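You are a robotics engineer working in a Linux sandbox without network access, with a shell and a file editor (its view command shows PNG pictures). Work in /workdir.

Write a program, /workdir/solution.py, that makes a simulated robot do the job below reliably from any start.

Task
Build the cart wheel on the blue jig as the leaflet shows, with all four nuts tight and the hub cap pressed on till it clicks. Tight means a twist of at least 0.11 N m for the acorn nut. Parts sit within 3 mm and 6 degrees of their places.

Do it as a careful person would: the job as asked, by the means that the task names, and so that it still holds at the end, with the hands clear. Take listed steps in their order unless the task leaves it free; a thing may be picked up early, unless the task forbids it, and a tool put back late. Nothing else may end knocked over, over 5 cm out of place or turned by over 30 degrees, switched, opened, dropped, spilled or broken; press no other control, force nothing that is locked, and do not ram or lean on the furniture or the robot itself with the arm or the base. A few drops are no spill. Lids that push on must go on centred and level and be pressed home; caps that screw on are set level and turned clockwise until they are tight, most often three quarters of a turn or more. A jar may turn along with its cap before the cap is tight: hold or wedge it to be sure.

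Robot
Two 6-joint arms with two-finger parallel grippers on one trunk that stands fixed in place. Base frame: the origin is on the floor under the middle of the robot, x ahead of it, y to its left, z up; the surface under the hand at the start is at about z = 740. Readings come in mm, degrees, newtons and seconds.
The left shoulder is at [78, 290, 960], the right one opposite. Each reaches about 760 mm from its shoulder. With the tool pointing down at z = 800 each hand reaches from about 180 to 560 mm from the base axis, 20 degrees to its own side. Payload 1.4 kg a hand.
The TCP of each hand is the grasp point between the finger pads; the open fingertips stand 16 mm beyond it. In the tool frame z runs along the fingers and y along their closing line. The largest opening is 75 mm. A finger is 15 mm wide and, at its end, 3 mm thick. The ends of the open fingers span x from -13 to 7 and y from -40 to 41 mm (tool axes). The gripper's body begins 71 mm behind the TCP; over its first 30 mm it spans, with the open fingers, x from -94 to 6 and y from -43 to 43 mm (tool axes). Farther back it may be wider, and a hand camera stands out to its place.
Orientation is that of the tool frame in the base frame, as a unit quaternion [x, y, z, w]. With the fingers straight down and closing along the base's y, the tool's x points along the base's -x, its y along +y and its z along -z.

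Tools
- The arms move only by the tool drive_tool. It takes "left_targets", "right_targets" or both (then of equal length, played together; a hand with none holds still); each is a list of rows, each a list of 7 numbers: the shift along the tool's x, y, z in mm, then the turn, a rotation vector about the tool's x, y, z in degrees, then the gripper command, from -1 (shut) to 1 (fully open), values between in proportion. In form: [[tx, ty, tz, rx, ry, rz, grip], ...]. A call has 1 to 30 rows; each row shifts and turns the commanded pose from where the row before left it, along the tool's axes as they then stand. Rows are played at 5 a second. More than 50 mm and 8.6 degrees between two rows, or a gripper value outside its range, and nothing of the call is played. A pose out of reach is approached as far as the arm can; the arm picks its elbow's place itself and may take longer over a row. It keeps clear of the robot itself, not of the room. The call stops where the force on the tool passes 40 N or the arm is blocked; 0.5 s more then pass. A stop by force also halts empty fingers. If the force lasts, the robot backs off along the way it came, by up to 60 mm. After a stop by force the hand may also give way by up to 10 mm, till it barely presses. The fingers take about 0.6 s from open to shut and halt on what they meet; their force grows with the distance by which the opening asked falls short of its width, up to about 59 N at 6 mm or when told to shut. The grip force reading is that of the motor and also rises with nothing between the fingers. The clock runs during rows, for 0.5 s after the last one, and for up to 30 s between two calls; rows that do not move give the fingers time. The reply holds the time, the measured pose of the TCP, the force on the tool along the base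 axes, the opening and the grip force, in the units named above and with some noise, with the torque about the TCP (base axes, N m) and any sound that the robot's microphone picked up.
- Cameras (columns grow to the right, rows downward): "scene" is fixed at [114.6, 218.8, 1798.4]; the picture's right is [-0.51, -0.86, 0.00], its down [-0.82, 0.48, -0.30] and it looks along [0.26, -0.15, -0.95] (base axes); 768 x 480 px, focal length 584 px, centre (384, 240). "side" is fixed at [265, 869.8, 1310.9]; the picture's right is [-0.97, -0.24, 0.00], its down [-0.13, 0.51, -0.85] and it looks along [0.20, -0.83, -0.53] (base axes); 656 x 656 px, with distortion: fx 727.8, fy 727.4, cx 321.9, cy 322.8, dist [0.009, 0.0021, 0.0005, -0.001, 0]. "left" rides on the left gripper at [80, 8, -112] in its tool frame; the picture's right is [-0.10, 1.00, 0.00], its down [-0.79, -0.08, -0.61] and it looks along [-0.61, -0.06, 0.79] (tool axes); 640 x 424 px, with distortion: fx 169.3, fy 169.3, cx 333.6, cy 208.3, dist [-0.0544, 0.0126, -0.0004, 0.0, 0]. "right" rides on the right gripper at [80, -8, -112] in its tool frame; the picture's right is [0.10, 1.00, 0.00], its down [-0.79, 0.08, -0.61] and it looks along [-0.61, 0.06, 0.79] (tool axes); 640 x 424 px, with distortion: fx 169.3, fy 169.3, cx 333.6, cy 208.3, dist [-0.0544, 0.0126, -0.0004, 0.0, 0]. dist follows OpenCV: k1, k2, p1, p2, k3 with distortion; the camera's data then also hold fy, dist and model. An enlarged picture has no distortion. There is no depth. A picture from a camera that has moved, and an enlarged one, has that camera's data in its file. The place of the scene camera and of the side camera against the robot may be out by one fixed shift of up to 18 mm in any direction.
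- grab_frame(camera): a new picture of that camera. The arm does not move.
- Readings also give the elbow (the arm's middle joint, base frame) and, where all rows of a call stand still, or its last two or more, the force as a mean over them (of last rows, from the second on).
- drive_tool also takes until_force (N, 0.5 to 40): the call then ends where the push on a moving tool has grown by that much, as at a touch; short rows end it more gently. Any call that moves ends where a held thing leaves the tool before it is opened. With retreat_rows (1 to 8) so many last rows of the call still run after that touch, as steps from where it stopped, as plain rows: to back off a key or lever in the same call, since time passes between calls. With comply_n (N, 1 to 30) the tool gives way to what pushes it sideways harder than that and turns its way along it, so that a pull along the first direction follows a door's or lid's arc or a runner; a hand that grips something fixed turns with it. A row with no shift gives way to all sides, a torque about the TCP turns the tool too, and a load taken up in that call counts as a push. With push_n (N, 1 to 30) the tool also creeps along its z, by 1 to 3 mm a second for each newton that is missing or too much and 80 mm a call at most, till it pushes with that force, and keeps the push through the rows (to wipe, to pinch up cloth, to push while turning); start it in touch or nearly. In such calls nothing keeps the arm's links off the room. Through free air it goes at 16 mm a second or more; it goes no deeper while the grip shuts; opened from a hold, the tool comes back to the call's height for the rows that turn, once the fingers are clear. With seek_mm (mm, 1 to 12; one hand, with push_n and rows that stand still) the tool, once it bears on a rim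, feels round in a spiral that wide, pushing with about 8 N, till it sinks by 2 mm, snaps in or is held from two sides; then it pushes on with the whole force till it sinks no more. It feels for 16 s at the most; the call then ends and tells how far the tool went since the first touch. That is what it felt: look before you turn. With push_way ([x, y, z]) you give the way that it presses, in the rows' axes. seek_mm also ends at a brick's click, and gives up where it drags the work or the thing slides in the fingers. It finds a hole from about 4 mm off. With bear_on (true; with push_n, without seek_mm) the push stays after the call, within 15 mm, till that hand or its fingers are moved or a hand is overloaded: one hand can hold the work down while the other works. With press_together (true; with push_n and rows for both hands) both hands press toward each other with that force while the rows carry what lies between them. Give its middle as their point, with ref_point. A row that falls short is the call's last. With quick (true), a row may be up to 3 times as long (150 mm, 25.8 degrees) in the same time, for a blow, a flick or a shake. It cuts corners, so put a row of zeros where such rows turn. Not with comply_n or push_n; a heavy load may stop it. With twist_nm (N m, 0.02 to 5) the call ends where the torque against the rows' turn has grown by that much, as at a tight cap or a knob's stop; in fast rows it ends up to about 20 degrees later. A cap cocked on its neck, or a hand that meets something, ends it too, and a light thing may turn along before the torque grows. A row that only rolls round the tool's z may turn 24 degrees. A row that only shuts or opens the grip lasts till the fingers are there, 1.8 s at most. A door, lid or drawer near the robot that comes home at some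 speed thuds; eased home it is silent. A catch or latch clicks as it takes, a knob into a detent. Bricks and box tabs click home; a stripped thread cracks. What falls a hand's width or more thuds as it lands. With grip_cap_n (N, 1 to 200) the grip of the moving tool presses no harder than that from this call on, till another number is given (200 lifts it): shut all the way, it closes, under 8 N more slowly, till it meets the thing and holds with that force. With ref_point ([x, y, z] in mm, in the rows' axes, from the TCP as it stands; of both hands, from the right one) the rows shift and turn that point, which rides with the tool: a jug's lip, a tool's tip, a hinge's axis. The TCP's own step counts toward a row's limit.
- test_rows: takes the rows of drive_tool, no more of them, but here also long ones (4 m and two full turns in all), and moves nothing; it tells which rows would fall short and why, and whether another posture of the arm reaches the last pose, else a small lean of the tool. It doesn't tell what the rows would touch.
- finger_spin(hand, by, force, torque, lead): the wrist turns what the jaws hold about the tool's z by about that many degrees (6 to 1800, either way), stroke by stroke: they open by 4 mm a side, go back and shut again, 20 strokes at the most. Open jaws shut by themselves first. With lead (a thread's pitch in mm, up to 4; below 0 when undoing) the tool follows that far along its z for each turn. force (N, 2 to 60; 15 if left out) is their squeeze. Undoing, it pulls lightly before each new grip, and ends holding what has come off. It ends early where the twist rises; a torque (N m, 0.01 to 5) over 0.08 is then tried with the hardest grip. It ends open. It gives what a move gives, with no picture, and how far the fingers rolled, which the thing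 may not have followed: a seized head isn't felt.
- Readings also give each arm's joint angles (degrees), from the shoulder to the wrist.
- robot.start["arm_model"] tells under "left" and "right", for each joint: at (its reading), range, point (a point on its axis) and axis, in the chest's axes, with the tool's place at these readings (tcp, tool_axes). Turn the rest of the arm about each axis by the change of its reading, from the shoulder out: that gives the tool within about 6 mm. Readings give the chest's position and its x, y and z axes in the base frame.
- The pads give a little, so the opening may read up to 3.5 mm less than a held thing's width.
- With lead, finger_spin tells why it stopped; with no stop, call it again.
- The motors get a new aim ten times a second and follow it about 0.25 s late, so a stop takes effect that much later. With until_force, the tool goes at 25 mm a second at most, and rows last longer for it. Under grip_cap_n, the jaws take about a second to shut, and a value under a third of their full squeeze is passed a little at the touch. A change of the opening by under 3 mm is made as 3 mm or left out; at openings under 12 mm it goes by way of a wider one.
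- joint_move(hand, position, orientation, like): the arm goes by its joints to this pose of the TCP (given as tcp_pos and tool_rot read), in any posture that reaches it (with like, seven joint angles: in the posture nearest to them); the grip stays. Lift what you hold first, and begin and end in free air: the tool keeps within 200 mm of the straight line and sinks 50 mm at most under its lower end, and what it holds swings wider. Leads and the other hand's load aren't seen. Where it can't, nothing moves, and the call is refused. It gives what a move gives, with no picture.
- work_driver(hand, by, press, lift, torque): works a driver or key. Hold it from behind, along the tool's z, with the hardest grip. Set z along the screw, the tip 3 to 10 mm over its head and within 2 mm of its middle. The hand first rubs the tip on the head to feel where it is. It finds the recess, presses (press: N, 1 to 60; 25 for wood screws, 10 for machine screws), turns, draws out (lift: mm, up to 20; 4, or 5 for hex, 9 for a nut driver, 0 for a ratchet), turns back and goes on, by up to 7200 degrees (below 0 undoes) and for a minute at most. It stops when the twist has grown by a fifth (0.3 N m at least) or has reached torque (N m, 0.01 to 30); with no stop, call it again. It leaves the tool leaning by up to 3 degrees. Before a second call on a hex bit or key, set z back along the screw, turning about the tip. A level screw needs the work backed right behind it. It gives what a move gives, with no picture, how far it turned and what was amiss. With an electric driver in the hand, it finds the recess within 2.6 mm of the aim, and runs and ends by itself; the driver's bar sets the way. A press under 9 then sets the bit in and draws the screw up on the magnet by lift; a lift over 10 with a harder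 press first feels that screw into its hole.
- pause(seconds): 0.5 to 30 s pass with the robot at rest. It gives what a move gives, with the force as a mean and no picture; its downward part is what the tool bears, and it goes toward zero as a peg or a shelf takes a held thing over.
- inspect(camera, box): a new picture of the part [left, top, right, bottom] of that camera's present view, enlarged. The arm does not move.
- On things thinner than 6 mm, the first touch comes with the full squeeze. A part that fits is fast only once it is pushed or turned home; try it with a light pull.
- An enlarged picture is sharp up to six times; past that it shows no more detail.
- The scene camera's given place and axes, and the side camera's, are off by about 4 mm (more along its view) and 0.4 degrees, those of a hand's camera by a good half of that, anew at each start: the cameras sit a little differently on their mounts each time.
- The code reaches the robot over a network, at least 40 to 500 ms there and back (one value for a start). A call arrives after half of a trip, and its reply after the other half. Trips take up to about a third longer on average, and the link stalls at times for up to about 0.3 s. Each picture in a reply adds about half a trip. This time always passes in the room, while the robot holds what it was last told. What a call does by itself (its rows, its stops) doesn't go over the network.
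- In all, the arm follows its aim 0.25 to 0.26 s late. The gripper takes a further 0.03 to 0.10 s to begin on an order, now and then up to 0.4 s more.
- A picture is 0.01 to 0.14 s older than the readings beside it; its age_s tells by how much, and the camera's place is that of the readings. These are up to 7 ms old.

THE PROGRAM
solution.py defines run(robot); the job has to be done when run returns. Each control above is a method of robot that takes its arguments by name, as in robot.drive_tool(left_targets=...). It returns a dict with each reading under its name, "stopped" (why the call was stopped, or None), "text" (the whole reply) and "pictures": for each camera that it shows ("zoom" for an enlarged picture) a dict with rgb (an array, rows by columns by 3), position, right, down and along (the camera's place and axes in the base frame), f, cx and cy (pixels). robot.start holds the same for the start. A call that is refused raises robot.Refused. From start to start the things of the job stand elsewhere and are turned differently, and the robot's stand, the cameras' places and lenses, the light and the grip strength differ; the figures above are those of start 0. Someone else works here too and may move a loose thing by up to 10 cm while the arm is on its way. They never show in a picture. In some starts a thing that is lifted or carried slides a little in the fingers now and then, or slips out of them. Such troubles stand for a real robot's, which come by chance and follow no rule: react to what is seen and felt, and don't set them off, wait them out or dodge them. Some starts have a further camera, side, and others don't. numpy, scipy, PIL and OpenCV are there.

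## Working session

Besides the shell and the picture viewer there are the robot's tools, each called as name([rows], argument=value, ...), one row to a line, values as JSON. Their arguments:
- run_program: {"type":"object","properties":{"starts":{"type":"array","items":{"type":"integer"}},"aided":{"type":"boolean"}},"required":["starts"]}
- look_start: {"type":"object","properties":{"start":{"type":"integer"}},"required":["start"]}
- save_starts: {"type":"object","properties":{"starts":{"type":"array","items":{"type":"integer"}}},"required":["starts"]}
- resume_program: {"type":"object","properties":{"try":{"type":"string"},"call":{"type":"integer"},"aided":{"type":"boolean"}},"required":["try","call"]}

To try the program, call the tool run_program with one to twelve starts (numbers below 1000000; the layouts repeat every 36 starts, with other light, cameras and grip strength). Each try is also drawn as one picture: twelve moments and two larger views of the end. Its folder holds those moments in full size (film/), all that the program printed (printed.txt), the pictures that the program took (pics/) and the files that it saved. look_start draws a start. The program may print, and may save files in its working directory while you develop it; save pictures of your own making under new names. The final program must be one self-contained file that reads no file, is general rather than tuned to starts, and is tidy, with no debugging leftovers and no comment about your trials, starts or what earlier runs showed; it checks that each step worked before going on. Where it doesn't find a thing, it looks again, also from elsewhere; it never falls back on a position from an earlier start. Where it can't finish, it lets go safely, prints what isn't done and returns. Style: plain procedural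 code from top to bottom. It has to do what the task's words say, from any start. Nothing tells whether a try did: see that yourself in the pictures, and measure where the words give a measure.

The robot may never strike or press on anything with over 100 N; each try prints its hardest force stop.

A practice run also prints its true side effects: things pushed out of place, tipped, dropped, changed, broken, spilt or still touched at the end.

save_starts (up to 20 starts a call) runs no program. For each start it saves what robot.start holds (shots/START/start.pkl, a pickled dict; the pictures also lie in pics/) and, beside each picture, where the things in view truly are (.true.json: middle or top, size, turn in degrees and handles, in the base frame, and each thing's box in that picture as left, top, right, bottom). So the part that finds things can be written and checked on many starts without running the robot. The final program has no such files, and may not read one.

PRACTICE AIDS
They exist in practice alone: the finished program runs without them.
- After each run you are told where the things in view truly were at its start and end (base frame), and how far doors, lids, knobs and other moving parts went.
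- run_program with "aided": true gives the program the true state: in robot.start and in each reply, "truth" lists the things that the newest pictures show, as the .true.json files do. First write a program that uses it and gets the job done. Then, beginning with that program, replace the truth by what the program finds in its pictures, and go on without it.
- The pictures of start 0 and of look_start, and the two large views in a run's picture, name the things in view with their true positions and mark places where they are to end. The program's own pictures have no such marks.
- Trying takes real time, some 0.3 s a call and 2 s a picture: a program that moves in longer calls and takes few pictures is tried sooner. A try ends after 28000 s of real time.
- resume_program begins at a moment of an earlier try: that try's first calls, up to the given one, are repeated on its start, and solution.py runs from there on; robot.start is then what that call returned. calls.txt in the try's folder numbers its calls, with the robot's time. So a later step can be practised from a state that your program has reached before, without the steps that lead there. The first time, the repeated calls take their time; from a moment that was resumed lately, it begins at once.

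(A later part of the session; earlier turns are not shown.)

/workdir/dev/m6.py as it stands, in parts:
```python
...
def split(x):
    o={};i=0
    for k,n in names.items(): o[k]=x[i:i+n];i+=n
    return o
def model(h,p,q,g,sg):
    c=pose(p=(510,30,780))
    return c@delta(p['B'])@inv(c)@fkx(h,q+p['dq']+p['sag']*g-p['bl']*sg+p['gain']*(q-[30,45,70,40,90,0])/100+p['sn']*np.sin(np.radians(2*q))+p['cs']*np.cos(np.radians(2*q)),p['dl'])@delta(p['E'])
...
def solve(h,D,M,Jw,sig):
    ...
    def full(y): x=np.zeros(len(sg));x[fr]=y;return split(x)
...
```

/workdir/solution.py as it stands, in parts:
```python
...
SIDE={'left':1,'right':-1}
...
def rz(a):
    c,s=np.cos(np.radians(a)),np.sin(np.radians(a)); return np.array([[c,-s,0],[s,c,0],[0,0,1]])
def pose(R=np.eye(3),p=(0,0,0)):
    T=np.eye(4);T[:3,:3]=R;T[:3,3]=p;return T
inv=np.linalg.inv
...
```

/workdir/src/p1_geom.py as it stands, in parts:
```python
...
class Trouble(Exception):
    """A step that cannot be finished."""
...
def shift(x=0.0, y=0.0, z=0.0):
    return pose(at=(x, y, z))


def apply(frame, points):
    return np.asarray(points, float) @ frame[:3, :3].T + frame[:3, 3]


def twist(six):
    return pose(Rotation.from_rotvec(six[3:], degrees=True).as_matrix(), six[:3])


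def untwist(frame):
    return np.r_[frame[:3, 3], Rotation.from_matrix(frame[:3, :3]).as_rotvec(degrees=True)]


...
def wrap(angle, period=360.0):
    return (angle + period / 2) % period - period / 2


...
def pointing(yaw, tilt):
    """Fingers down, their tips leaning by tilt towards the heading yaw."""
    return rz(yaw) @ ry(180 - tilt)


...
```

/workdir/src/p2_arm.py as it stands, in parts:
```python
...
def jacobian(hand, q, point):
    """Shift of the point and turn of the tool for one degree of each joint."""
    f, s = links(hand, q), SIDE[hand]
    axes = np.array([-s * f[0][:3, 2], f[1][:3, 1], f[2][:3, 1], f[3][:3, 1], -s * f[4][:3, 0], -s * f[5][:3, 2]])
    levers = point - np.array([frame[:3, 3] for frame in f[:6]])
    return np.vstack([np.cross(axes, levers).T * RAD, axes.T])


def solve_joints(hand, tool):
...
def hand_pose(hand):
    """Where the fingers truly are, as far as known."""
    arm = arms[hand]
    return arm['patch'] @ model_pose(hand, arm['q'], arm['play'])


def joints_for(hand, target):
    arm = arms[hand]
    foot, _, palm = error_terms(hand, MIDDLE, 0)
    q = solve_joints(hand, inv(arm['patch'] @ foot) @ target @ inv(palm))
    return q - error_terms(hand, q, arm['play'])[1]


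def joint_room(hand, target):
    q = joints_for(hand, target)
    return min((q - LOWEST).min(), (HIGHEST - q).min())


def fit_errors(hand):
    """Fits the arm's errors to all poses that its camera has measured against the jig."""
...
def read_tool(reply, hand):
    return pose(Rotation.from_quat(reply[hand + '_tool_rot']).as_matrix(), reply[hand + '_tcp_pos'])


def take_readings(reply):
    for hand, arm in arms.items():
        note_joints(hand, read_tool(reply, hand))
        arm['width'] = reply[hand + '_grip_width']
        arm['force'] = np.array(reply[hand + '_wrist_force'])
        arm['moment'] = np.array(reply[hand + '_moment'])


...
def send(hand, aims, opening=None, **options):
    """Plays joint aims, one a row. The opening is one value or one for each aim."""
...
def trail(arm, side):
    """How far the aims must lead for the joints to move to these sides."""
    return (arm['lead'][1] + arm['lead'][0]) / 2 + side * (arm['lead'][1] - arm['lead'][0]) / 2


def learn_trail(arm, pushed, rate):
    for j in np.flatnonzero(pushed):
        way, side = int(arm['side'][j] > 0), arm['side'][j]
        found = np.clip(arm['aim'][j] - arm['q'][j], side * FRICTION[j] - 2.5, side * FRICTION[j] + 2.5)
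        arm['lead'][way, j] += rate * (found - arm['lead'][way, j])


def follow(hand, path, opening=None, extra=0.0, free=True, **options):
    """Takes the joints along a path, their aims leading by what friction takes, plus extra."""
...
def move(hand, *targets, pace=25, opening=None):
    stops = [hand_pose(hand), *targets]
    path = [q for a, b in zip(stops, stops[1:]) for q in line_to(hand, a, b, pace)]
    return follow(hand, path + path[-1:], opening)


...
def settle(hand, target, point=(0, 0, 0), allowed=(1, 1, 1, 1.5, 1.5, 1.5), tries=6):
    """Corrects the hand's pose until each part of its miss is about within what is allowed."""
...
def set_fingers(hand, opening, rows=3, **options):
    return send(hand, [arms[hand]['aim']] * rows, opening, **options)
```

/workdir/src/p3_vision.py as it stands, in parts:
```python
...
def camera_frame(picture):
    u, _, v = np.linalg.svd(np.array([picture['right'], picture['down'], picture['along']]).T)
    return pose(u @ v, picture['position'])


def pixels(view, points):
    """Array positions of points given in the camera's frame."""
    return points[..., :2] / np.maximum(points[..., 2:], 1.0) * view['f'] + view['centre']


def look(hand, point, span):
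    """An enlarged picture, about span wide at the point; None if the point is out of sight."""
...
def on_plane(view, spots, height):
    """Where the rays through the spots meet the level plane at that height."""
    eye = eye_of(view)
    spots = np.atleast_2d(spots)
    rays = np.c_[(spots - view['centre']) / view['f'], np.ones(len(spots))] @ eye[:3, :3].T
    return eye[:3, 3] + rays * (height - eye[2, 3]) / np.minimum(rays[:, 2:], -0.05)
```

View /workdir/v/a.png

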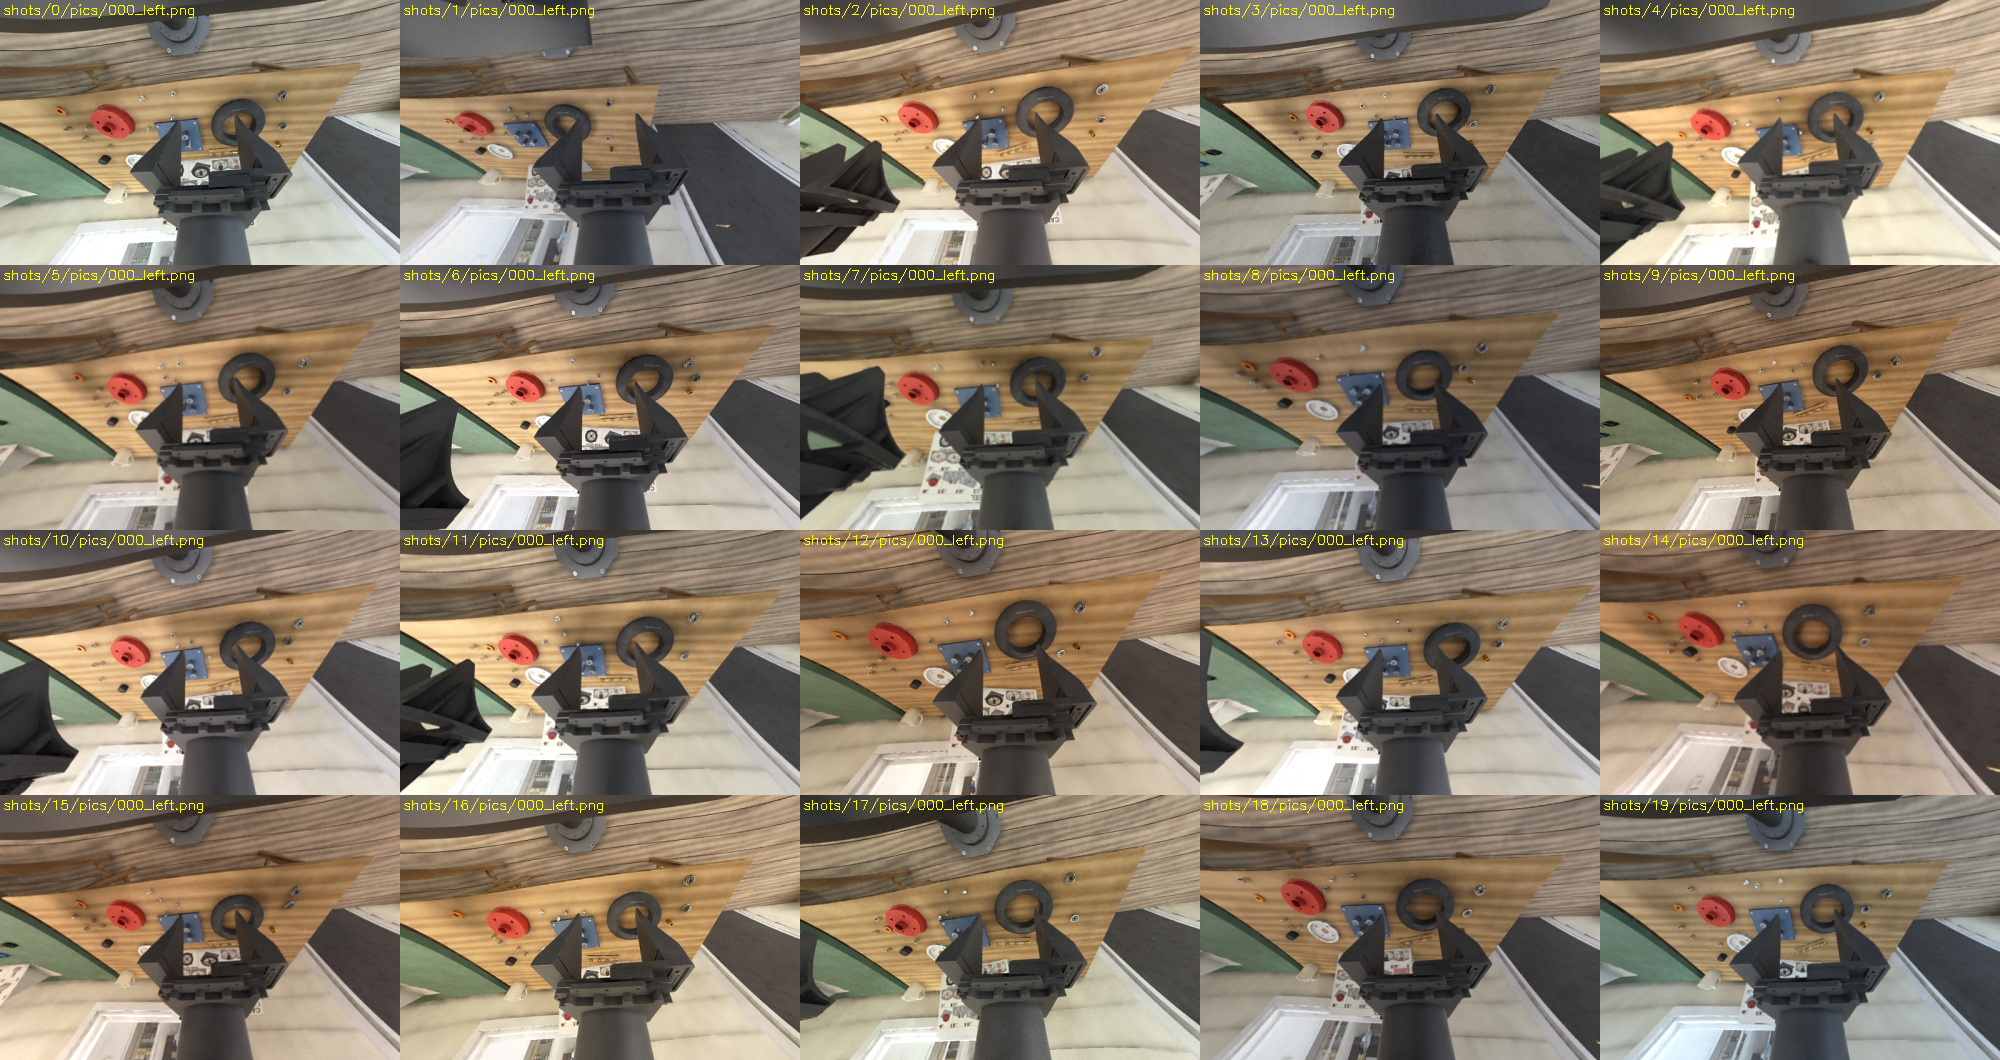

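```bash
cd /workdir/src && df -h /workdir | tail -1; cat > p4_shapes.py <<'E'

# ---------------------------------------------------------------- the shapes

def shape(rings=(), sides=(), tubes=(), balls=(), lines=(), hulls=(), margin=0.5):
    """Edges and bodies. Rings are (r, z), sides (r, low, high), tubes (inner, outer, low, high), balls (z, r)."""
    def centred(items):
        return [(0, 0, *item) for item in items]
    return {'rings': centred(rings), 'sides': centred(sides), 'tubes': centred(tubes), 'balls': centred(balls),
            'lines': list(lines), 'hulls': [ConvexHull(corners).equations for corners in hulls], 'margin': margin}


def merged(*shapes):
    out = {key: [item for one in shapes for item in one[key]] for key in shapes[0] if key != 'margin'}
    return {**out, 'margin': shapes[0]['margin']}


def moved(one, x, y):
    out = {key: [(item[0] + x, item[1] + y, *item[2:]) for item in one[key]]
           for key in ('rings', 'sides', 'tubes', 'balls')}
    out['lines'] = [(a + [x, y, 0], b + [x, y, 0]) for a, b in one['lines']]
    out['hulls'] = [np.c_[p[:, :3], p[:, 3] - p[:, :2] @ [x, y]] for p in one['hulls']]
    return {**out, 'margin': one['margin']}


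def corners(count, across, z, turn=0.0):
    a = (turn + (np.arange(count) + 0.5) * 360 / count) * RAD
    r = across / 2 / np.cos(np.pi / count)
    return np.c_[r * np.cos(a), r * np.sin(a), np.full(count, z)]


def loop(points):
    return [(points[i - 1], points[i]) for i in range(len(points))]


def hexagon(across, low, high):
    """A six-sided prism with its flats towards x."""
    foot, top = corners(6, across, low), corners(6, across, high)
    return shape(lines=loop(foot) + loop(top) + list(zip(foot, top)), hulls=[np.vstack([foot, top])])


def at_studs(one):
    return merged(*(moved(one, x, y) for x, y in STUDS))


STUDS = [(x, y) for x in (28.28, -28.28) for y in (-28.28, 28.28)]
POST_TOP, PIN_TOP = 40.5, 72.3
PLATE = corners(4, 170, 10.0)

SHAPES = {
    'jig': merged(
        shape(rings=[(4.1, PIN_TOP), (10, 12.8)], sides=[(5.9, 13, 70)], tubes=[(0, 5.9, 0, 71)],
              lines=loop(PLATE) + loop(corners(4, 170, 1.0)), hulls=[np.vstack([PLATE, corners(4, 170, 0.0)])]),
        at_studs(shape(rings=[(12.03, POST_TOP)], sides=[(12.03, 10, POST_TOP)], tubes=[(7.3, 12.03, 0, POST_TOP)],
                       lines=loop(corners(6, 13.55, POST_TOP, 30)))),
        *(moved(shape(lines=loop(corners(6, 10, 13.8))), x, y) for x in (72, -72) for y in (72, -72))),
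    'bolt': merged(hexagon(13, 0, 5.3), shape(rings=[(3.3, 22)], sides=[(4, 6, 21)], tubes=[(0, 3.9, 0, 21.5)])),
    'lower bearing': shape(rings=[(16.5, 0), (16.5, 2.5), (14.3, 12), (12.3, 12), (8.7, 12), (6.3, 12)],
                           sides=[(14.3, 3, 12)], tubes=[(6.3, 14.3, 0, 12), (6.3, 16.5, 0, 2.5)]),
    'upper bearing': shape(rings=[(14.3, 0), (16.5, 9.5), (16.5, 12), (12.3, 12), (8.7, 12), (6.3, 12)],
                           sides=[(14.3, 0, 9)], tubes=[(6.3, 14.3, 0, 12), (6.3, 16.5, 9.5, 12)]),
    'spacer': shape(rings=[(9.5, 0), (9.5, 29), (6.5, 29)], sides=[(9.5, 0, 29)], tubes=[(6.5, 9.5, 0, 29)]),
    'red rim half': merged(
        shape(rings=[(70, 0), (63, 33), (17, 53), (14.5, 53)], sides=[(63, 3, 33), (17, 33, 53)],
              tubes=[(60, 70, 0, 3), (14.5, 63, 0, 33), (14.5, 17, 0, 53)]),
        at_studs(shape(rings=[(4.7, 33)]))),
    'tyre': shape(rings=[(63.5, 0), (65.5, 42), (100, 42), (100, 0)], tubes=[(63.5, 100, 0, 42)]),
    'white rim half': merged(
        shape(rings=[(70, 15.5), (59.5, 15.5), (17.6, 3)], tubes=[(17.6, 63, 0, 3), (59.5, 63, 0, 15), (59.5, 70, 13, 15.5)]),
        at_studs(shape(rings=[(4.7, 3)]))),
    'washer': shape(rings=[(9.5, 0), (9.5, 3), (4.5, 3)], tubes=[(4.5, 9.5, 0, 3)]),
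    'nut': merged(hexagon(14, 0, 15), shape(balls=[(16.5, 6.5)], tubes=[(0, 6, 0, 20)])),
    'seal': shape(rings=[(16, 0), (16, 8), (6.3, 8)], sides=[(16, 0, 8)], tubes=[(6.3, 16, 0, 8)]),
    'cap': shape(rings=[(20, 0), (20, 30)], sides=[(20, 0, 30)], tubes=[(0, 20, 0, 30)]),
}

FINGER = np.array([[6.2, 0, 14.4], [-5.2, 0, 15.7], [6.2, 2, 14.4], [-5.2, 2, 15.7], [7, 0, -5], [3, 7.5, -5.5],
                   [-18, 0, -5], [-16, 7.5, -5], [8, 0, -45], [-3, 21, -23], [-45, 0, -45], [-40, 25, -40]])
PALM = np.array(list(itertools.product((-94, 8), (-50, 50), (-71, -190))), float)


def thing_of(kind, place, holder=None):
    return {'kind': kind, 'shape': SHAPES[kind], 'pose': place, 'holder': holder}


def finger_corners(width):
    return [(FINGER + [0, width / 2, 0]) * [1, s, 1] for s in (1, -1)]


def fingers_of(view):
    if 'fingers' not in view:
        view['fingers'] = {'kind': 'fingers', 'holder': view['hand'], 'pose': np.eye(4),
                           'shape': shape(hulls=[*finger_corners(view['width']), PALM], margin=0.8)}
    return view['fingers']

E
cat > p5_setup.py <<'E'

# ---------------------------------------------------------------- getting to know the arms

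def wake(robot):
    world.update(robot=robot, jig=None, loose=[], built=[])
    for hand in SIDE:
        picture, tool = robot.start['pictures'][hand], read_tool(robot.start, hand)
        q, mount = solve_joints(hand, tool), inv(tool) @ camera_frame(picture)
        arms[hand] = {'q': q, 'aim': q, 'side': np.zeros(6), 'play': np.zeros(6), 'opening': 75.0, 'held': None,
                      'lead': np.array([-FRICTION, FRICTION]), 'errors': np.zeros(len(ERROR_SIZES)),
                      'patch': np.eye(4), 'sightings': [], 'mount': mount, 'given mount': mount,
                      'lens': {'f': picture['f'], 'k': picture.get('dist', (0, 0)),
                               'centre': np.array([picture['cx'], picture['cy']]),
                               'size': np.array(picture['rgb'].shape[1::-1])}}
    take_readings(robot.start)


def heading(hand, point):
    """The direction from the arm's foot to the point."""
    return np.arctan2(point[1] - 300 * SIDE[hand], point[0] - 60) / RAD


def within_reach(hand, point, yaw, tilt):
    """A hand pose at the point, leaning by tilt or as much more as it takes to get there."""
    poses = [pose(pointing(yaw, t), point) for t in np.arange(tilt, 56, 3)]
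    return next((p for p in poses if joint_room(hand, p) > 4), poses[-1])


def park(hand):
    arms[hand]['patch'] = np.eye(4)
    here = hand_pose(hand)
    rest = pose(pointing(0, 8), (330, 330 * SIDE[hand], TABLE + 200))
    move(hand, *([shift(z=TABLE + 150 - here[2, 3]) @ here] if here[2, 3] < TABLE + 140 else []), rest)


def blue_patch(view):
    """The outline of the largest blue area."""
    r, g, b = np.moveaxis(cv2.GaussianBlur(view['rgb'].astype('f4') + 4, (0, 0), 1.2), -1, 0)
    mask = cv2.morphologyEx(((b > 1.25 * r) & (b > 1.05 * g) & (b > 45)).astype('u1'), cv2.MORPH_OPEN, np.ones((3, 3)))
    contours = cv2.findContours(mask, cv2.RETR_EXTERNAL, cv2.CHAIN_APPROX_SIMPLE)[0]
    hulls = [cv2.convexHull(contour) for contour in contours]
    areas = [cv2.contourArea(on_plane(view, hull[:, 0], TABLE + 10)[:, :2].astype('f4')) for hull in hulls]
    fitting = [(cv2.contourArea(hull), i) for i, hull in enumerate(hulls) if 0.4 < areas[i] / 170 ** 2 < 2.2]
    return hulls[max(fitting)[1]] if fitting else None


def onto_blue(view, hull):
    """Corrects the view's pose until the jig's plate lies on the blue area."""
    rim = apply(world['jig']['pose'], np.vstack([np.linspace(a, b, 7)[1:-1] for a, b in loop(PLATE - [0, 0, 3])]))
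    start, spread, step = view['pose'], np.array([15, 15, 10, 3, 3, 4]), np.zeros(6)

    def distances(six):
        spots = pixels(view, apply(inv(start @ twist(six) @ arms[view['hand']]['mount']), rim))
        return np.array([cv2.pointPolygonTest(hull, (float(u), float(v)), True) for u, v in spots]) / 3
    for _ in range(12):
        miss = distances(step)
        rows = np.array([(distances(step + 0.1 * e) - miss) / 0.1 for e in np.eye(6)]).T
        weight = 1 / np.sqrt(1 + miss ** 2)
        step -= np.linalg.solve(rows.T @ (rows * weight[:, None]) + np.diag(spread ** -2.0),
                                rows.T @ (weight * miss) + step / spread ** 2)
    view['pose'] = start @ twist(step)


def find_jig():
    for hand, x, y in itertools.product(SIDE, (380, 440), (120, 0, 240)):
        spot = (x, y * SIDE[hand], TABLE + 230)
        move(hand, within_reach(hand, spot, 0, 18))
        view = picture_of(hand, [110, 20, 530, 298])
        hull = blue_patch(view)
        if hull is not None:
            middle, sides, turn = cv2.minAreaRect(on_plane(view, hull[:, 0], TABLE + 7)[:, :2].astype('f4'))
            if 130 < min(sides) and max(sides) < 230:
                world['jig'] = thing_of('jig', pose(rz(wrap(turn, 90)), (*middle, TABLE)))
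                return
        if y == 240 and x == 440:
            park(hand)
    raise Trouble('the blue jig was not found')


def record(view):
    """Keeps the view's measured pose for the arm's error model."""
    arm = arms[view['hand']]
    arm['sightings'].append((arm['q'].copy(), arm['play'].copy(), inv(world['jig']['pose']) @ view['pose']))
    fit_errors(view['hand'])


def calibrate(hand):
    """Measures the hand's true pose against the jig in a round of postures."""
    jig, s, arm = world['jig'], SIDE[hand], arms[hand]
    postures = [(-130, 70, 200, 0, 18), (-90, 40, 140, -35, 28), (-50, 20, 130, 30, 35), (-170, -20, 130, 25, 15),
                (-190, 110, 120, -20, 10), (-130, 230, 160, -40, 15), (-70, 330, 170, -35, 20),
                (0, 220, 140, -15, 35), (-70, 60, 125, 5, 25)]
    for x, y, z, yaw, tilt in postures:
        spot = jig['pose'][:3, 3] + [x, y * s, z]
        move(hand, within_reach(hand, spot, heading(hand, spot) + yaw * s, tilt))
        view = look(hand, apply(jig['pose'], (0, 0, 20)), 420 if len(arm['sightings']) < 2 else 300)
        if view is None:
            continue
        guess = view['pose']
        for by_colour in ((True,) if len(arm['sightings']) < 2 else (False, True)):
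            view['pose'] = guess
            hull = blue_patch(view) if by_colour else None
            if hull is not None:
                onto_blue(view, hull)
            fit([view], [jig], [(view, [8, 8, 8, 3, 3, 3])], reaches=(16, 10, 6, 3, 2, 2))
            dbg('cal', hand, by_colour, jig['match'], jig['count'], untwist(inv(guess) @ view['pose']))  #D
            if jig['match'] > 0.65 and jig['count'] > 120:
                record(view)
                break
    if len(arm['sightings']) < 5:
        raise Trouble(f'the {hand} camera could not measure the jig')

E
cat > dbg.py <<'E'

# ---------------------------------------------------------------- DEV
import pickle, time, os, copy
np.set_printoptions(precision=2, suppress=True, linewidth=200)
DEV = dict(calls=0, pics=0, fits=0, t=0, log=open('log.txt', 'a', buffering=1), t0=time.time())
def dbg(*a):
    print(f"[{DEV['calls']}|{DEV['t']:.0f}s]", *[f'{x:.2f}' if isinstance(x, (float, np.floating)) else x for x in a], file=DEV['log'])
class Spy:
    def __init__(s, r): s.r = r; s.start = r.start
    def __getattr__(s, name):
        def call(**kw):
            out = getattr(s.r, name)(**kw); DEV['calls'] += 1; DEV['t'] = out.get('time', DEV['t'])
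            if name in ('inspect', 'grab_frame'): DEV['pics'] += 1
            else:
                DEV['reply'] = out
                for l in out['text'].split('\n'):
                    if not l.startswith(('time', 'left_', 'right_', 'chest', 'left joints', 'right joints')): dbg('   >>', l[:300])
            if 'truth' in out: DEV['truth'] = out['truth']
            return out
        return call
_picture_of, _fit = picture_of, fit
def picture_of(hand, box):
    v = _picture_of(hand, box); v['n'] = DEV['pics']; v['call'] = DEV['calls']; return v
def lite(x):
    if isinstance(x, dict) and 'rgb' in x: return {k: copy.deepcopy(v) for k, v in x.items() if k not in ('rgb', 'slopes', 'fingers')}
    return {k: copy.deepcopy(v) for k, v in x.items() if k != 'shape'}
def keep(tag, views, things=(), **more):
    with open('views.pkl', 'ab') as f:
        pickle.dump(dict(tag=tag, views=[lite(v) for v in views if v], things=[lite(t) for t in things], mounts={h: arms[h]['mount'] for h in arms}, **more), f)
def fit(views, things, free, screens=(), **kw):
    allt = [*things, *screens]; items = [*views, *allt]
    pre = [lite(x) for x in items]
    _fit(views, things, free, screens, **kw)
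    DEV['fits'] += 1
    keep('fit', views, allt, n=len(things), pre=pre, free=[([x is i for x in items].index(True), s) for i, s in free], kw=kw, call=DEV['calls'], id=DEV['fits'])
def checkpoint(name):
    w = {k: v for k, v in world.items() if k != 'robot'}
    pickle.dump((w, arms, DEV['calls']), open(f'state_{name}.pkl', 'wb')); dbg('CHECKPOINT', name, f"real {time.time()-DEV['t0']:.0f} cpu {time.process_time():.0f}")
def restore(robot, path):
    w, a, DEV['calls'] = pickle.load(open(path, 'rb')); world.update(w, robot=robot); arms.update(a)
    for t in [world['jig'], *world['loose'], *world['built'], *[x['held'] for x in arms.values() if x['held']]]: t['shape'] = SHAPES[t['kind']]
E
cat > ../build.sh <<'E'
#!/bin/bash
# build.sh [experiment.py]
cd /workdir; cat src/p[0-9]*.py src/dbg.py "$@" > solution.py; python -m py_compile solution.py
E
chmod +x ../build.sh
cat > ../dev/e7.py <<'E'
def run(robot):
    wake(Spy(robot))
    for h in SIDE: park(h)
    find_jig(); dbg('jig',untwist(world['jig']['pose']))
    calibrate('left'); dbg(arms['left']['errors'])
    foot=twist(arms['left']['errors'][:6]*[1,1,0,0,0,1]);world['jig']['pose']=inv(foot)@world['jig']['pose'];arms['left']['errors'][[0,1,5]]=0;fit_errors('left')
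    dbg('jig',untwist(world['jig']['pose']));park('left')
    calibrate('right'); dbg(arms['right']['errors']);park('right')
    checkpoint('cal')
    for h in SIDE:
        s=SIDE[h]
        for p,t in (((400,400*s,960),5),((400,220*s,960),5),((400,40*s,960),10),((560,400*s,930),25),((560,200*s,930),25)):
            move(h,within_reach(h,p,0,t))
            keep('survey',[picture_of(h,[110,0,530,278])])
        move(h,within_reach(h,(330,430*s,860),0,5))
        for w in (75,40,15,0):
            set_fingers(h,w,5);keep('fingers',[picture_of(h,[255,140,415,246])])
        set_fingers(h,75);park(h)
    J=world['jig']['pose'][:3,3]
    for h in SIDE:
        o=OTHER[h];s=SIDE[h]
        move(h,within_reach(h,J+[-60,0,100],-20*s,30),opening=30)
        for p,yaw,t in ((J+[-110,-190*s,110],20*s,20),(J+[-20,-190*s,90],50*s,35)):
            move(o,within_reach(o,p,yaw,t))
            v=look(o,J+[-30,0,60],330);fit([v],[world['jig']],[(v,[3,3,3,1,1,1])],reaches=(16,10,6,3,2,2))
            u=look(h,J+[0,0,20],300);fit([u],[world['jig']],[(u,[3,3,3,1,1,1])],reaches=(16,10,6,3,2,2))
            dbg('obs',untwist(inv(hand_pose(o))@v['pose']),untwist(inv(hand_pose(h))@u['pose']))
            z=look(o,apply(u['pose'],(-10,0,-20)),170);z['pose']=v['pose'];keep('sideview',[z,u])
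        park(o);set_fingers(h,75);park(h)
    checkpoint('views')
    h='left';arm=arms[h];set_fingers(h,0,5)
    T=within_reach(h,J+[-60,0,60],-25,25);move(h,shift(z=60)@T,T);settle(h,T)
    rng=np.random.default_rng(0);D=[]
    for j in (3,4,1,0,2):
        q0=arm['q'].copy()
        for k in range(10):
            q=arm['q'].copy();step=(np.sign(q0[j]-q[j]) if abs(q0[j]-q[j])>.4 else rng.choice([-1,1]))*rng.uniform(.1,.5)
            arm['side'][j]=np.sign(step);aim=arm['aim'].copy();aim[j]=q[j]+step+trail(arm,arm['side'])[j]
            send(h,[aim,aim]);q1=arm['q'].copy()
            v=look(h,J+[0,0,30],150);g=v['pose'];fit([v],[world['jig']],[(v,[3,3,3,1,1,1])]);learn_trail(arm,np.arange(6)==j,.6)
            dbg(j,step,arm['q']-q,'late',arm['q']-q1,'err',untwist(inv(g)@v['pose']),world['jig']['match'])
    T=pose(T[:3,:3],J+[-60,0,32]);move(h,T);settle(h,T);q=arm['q'].copy()
    for F in (0,2,4,6,9,12,16,20,25,12,0):
        ex=jacobian(h,q,apply(hand_pose(h),(0,0,15))).T@[0,0,-F,0,0,0]/RAD/1000/STIFFNESS
        goal=joints_for(h,pose(T[:3,:3],J+[-60,0,24]))
        r=follow(h,[goal]*4,extra=ex,free=False)
        dbg('press',F,'aim-q',arm['aim']-arm['q'],'at',hand_pose(h)[:3,3]-J,arm['force'],arm['moment'],'tau',jacobian(h,arm['q'],hand_pose(h)[:3,3]).T@np.r_[arm['force']/RAD/1000,arm['moment']])
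    move(h,shift(z=100)@T)
E
cd /workdir; ./build.sh dev/e7.py
```

```text
/dev/vda        252G  2.4G   79G   3% /
```

run_program(starts=[3,13,8])

```text
start 3: the program ran to its end; ended at 326 s after 226 calls; force stops 0; side effects: none; picture: runs/011_start3/film.png
truly, at the start (base frame, mm): red rim half middle [383.0, -173.0, 766.0], turned -85.0 degrees; white rim half middle [598.0, -157.0, 748.0], turned -76.0 degrees; ribbed cart tire middle [417.0, 300.0, 761.0], turned -87.0 degrees; flanged bearing middle [337.0, 469.0, 746.0], turned -110.0 degrees; flanged bearing middle [482.0, 442.0, 746.0], turned 9.0 degrees; brass spacer middle [591.0, 460.0, 754.0], turned -108.0 degrees; orange dust seal middle [371.0, -324.0, 744.0], turned -114.0 degrees; rim bolt middle [322.0, 89.0, 751.0], turned -116.0 degrees; yellow zinc washer middle [668.0, 258.0, 758.0], turned -96.0 degrees; rim bolt middle [417.0, 106.0, 751.0], turned -110.0 degrees; yellow zinc washer middle [663.0, 216.0, 758.0], turned -96.0 degrees; rim bolt middle [401.0, 33.0, 751.0], turned -60.0 degrees; yellow zinc washer middle [658.0, 174.0, 758.0], turned -96.0 degrees; rim bolt middle [350.0, -7.0, 751.0], turned -71.0 degrees; yellow zinc washer middle [654.0, 133.0, 758.0], turned -96.0 degrees; acorn nut middle [530.0, -269.0, 751.0], turned 32.0 degrees
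truly, at the end (base frame, mm): red rim half middle [383.0, -173.0, 766.0], turned -85.0 degrees; white rim half middle [598.0, -157.0, 748.0], turned -76.0 degrees; ribbed cart tire middle [417.0, 300.0, 761.0], turned -87.0 degrees; flanged bearing middle [337.0, 469.0, 746.0], turned -110.0 degrees; flanged bearing middle [482.0, 442.0, 746.0], turned 9.0 degrees; brass spacer middle [591.0, 460.0, 754.0], turned -108.0 degrees; orange dust seal middle [371.0, -324.0, 744.0], turned -114.0 degrees; rim bolt middle [322.0, 89.0, 751.0], turned -116.0 degrees; yellow zinc washer middle [668.0, 258.0, 758.0], turned -96.0 degrees; rim bolt middle [417.0, 106.0, 751.0], turned -110.0 degrees; yellow zinc washer middle [663.0, 216.0, 758.0], turned -96.0 degrees; rim bolt middle [401.0, 33.0, 751.0], turned -60.0 degrees; yellow zinc washer middle [658.0, 174.0, 758.0], turned -96.0 degrees; rim bolt middle [350.0, -7.0, 751.0], turned -71.0 degrees; yellow zinc washer middle [654.0, 133.0, 758.0], turned -96.0 degrees; acorn nut middle [530.0, -269.0, 751.0], turned 32.0 degrees

start 13: the program ran to its end; ended at 304 s after 225 calls; force stops 0; side effects: none; picture: runs/011_start13/film.png
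truly, at the start (base frame, mm): red rim half middle [406.0, -217.0, 766.0], turned -90.0 degrees; white rim half middle [589.0, -148.0, 748.0], turned -69.0 degrees; ribbed cart tire middle [456.0, 272.0, 761.0], turned -81.0 degrees; flanged bearing middle [376.0, 445.0, 746.0], turned -65.0 degrees; flanged bearing middle [452.0, 458.0, 746.0], turned -5.0 degrees; brass spacer middle [515.0, 428.0, 754.0], turned -62.0 degrees; orange dust seal middle [342.0, -324.0, 744.0], turned -92.0 degrees; rim bolt middle [338.0, 89.0, 751.0], turned -121.0 degrees; yellow zinc washer middle [629.0, 195.0, 758.0], turned -81.0 degrees; rim bolt middle [374.0, 124.0, 751.0], turned -89.0 degrees; yellow zinc washer middle [636.0, 154.0, 758.0], turned -81.0 degrees; rim bolt middle [373.0, -34.0, 751.0], turned -82.0 degrees; yellow zinc washer middle [642.0, 112.0, 758.0], turned -81.0 degrees; rim bolt middle [399.0, 19.0, 751.0], turned -59.0 degrees; yellow zinc washer middle [649.0, 71.0, 758.0], turned -81.0 degrees; acorn nut middle [462.0, -313.0, 751.0], turned -14.0 degrees
truly, at the end (base frame, mm): red rim half middle [406.0, -217.0, 766.0], turned -90.0 degrees; white rim half middle [589.0, -148.0, 748.0], turned -69.0 degrees; ribbed cart tire middle [456.0, 272.0, 761.0], turned -81.0 degrees; flanged bearing middle [376.0, 445.0, 746.0], turned -65.0 degrees; flanged bearing middle [452.0, 458.0, 746.0], turned -5.0 degrees; brass spacer middle [515.0, 428.0, 754.0], turned -62.0 degrees; orange dust seal middle [342.0, -324.0, 744.0], turned -92.0 degrees; rim bolt middle [338.0, 89.0, 751.0], turned -121.0 degrees; yellow zinc washer middle [629.0, 195.0, 758.0], turned -81.0 degrees; rim bolt middle [374.0, 124.0, 751.0], turned -89.0 degrees;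 yellow zinc washer middle [636.0, 154.0, 758.0], turned -81.0 degrees; rim bolt middle [373.0, -34.0, 751.0], turned -82.0 degrees; yellow zinc washer middle [642.0, 112.0, 758.0], turned -81.0 degrees; rim bolt middle [399.0, 19.0, 751.0], turned -59.0 degrees; yellow zinc washer middle [649.0, 71.0, 758.0], turned -81.0 degrees; acorn nut middle [462.0, -313.0, 751.0], turned -14.0 degrees

start 8: the program ran to its end; ended at 274 s after 226 calls; force stops 0; side effects: none; picture: runs/011_start8/film.png
truly, at the start (base frame, mm): 
truly, at the end (base frame, mm):
```

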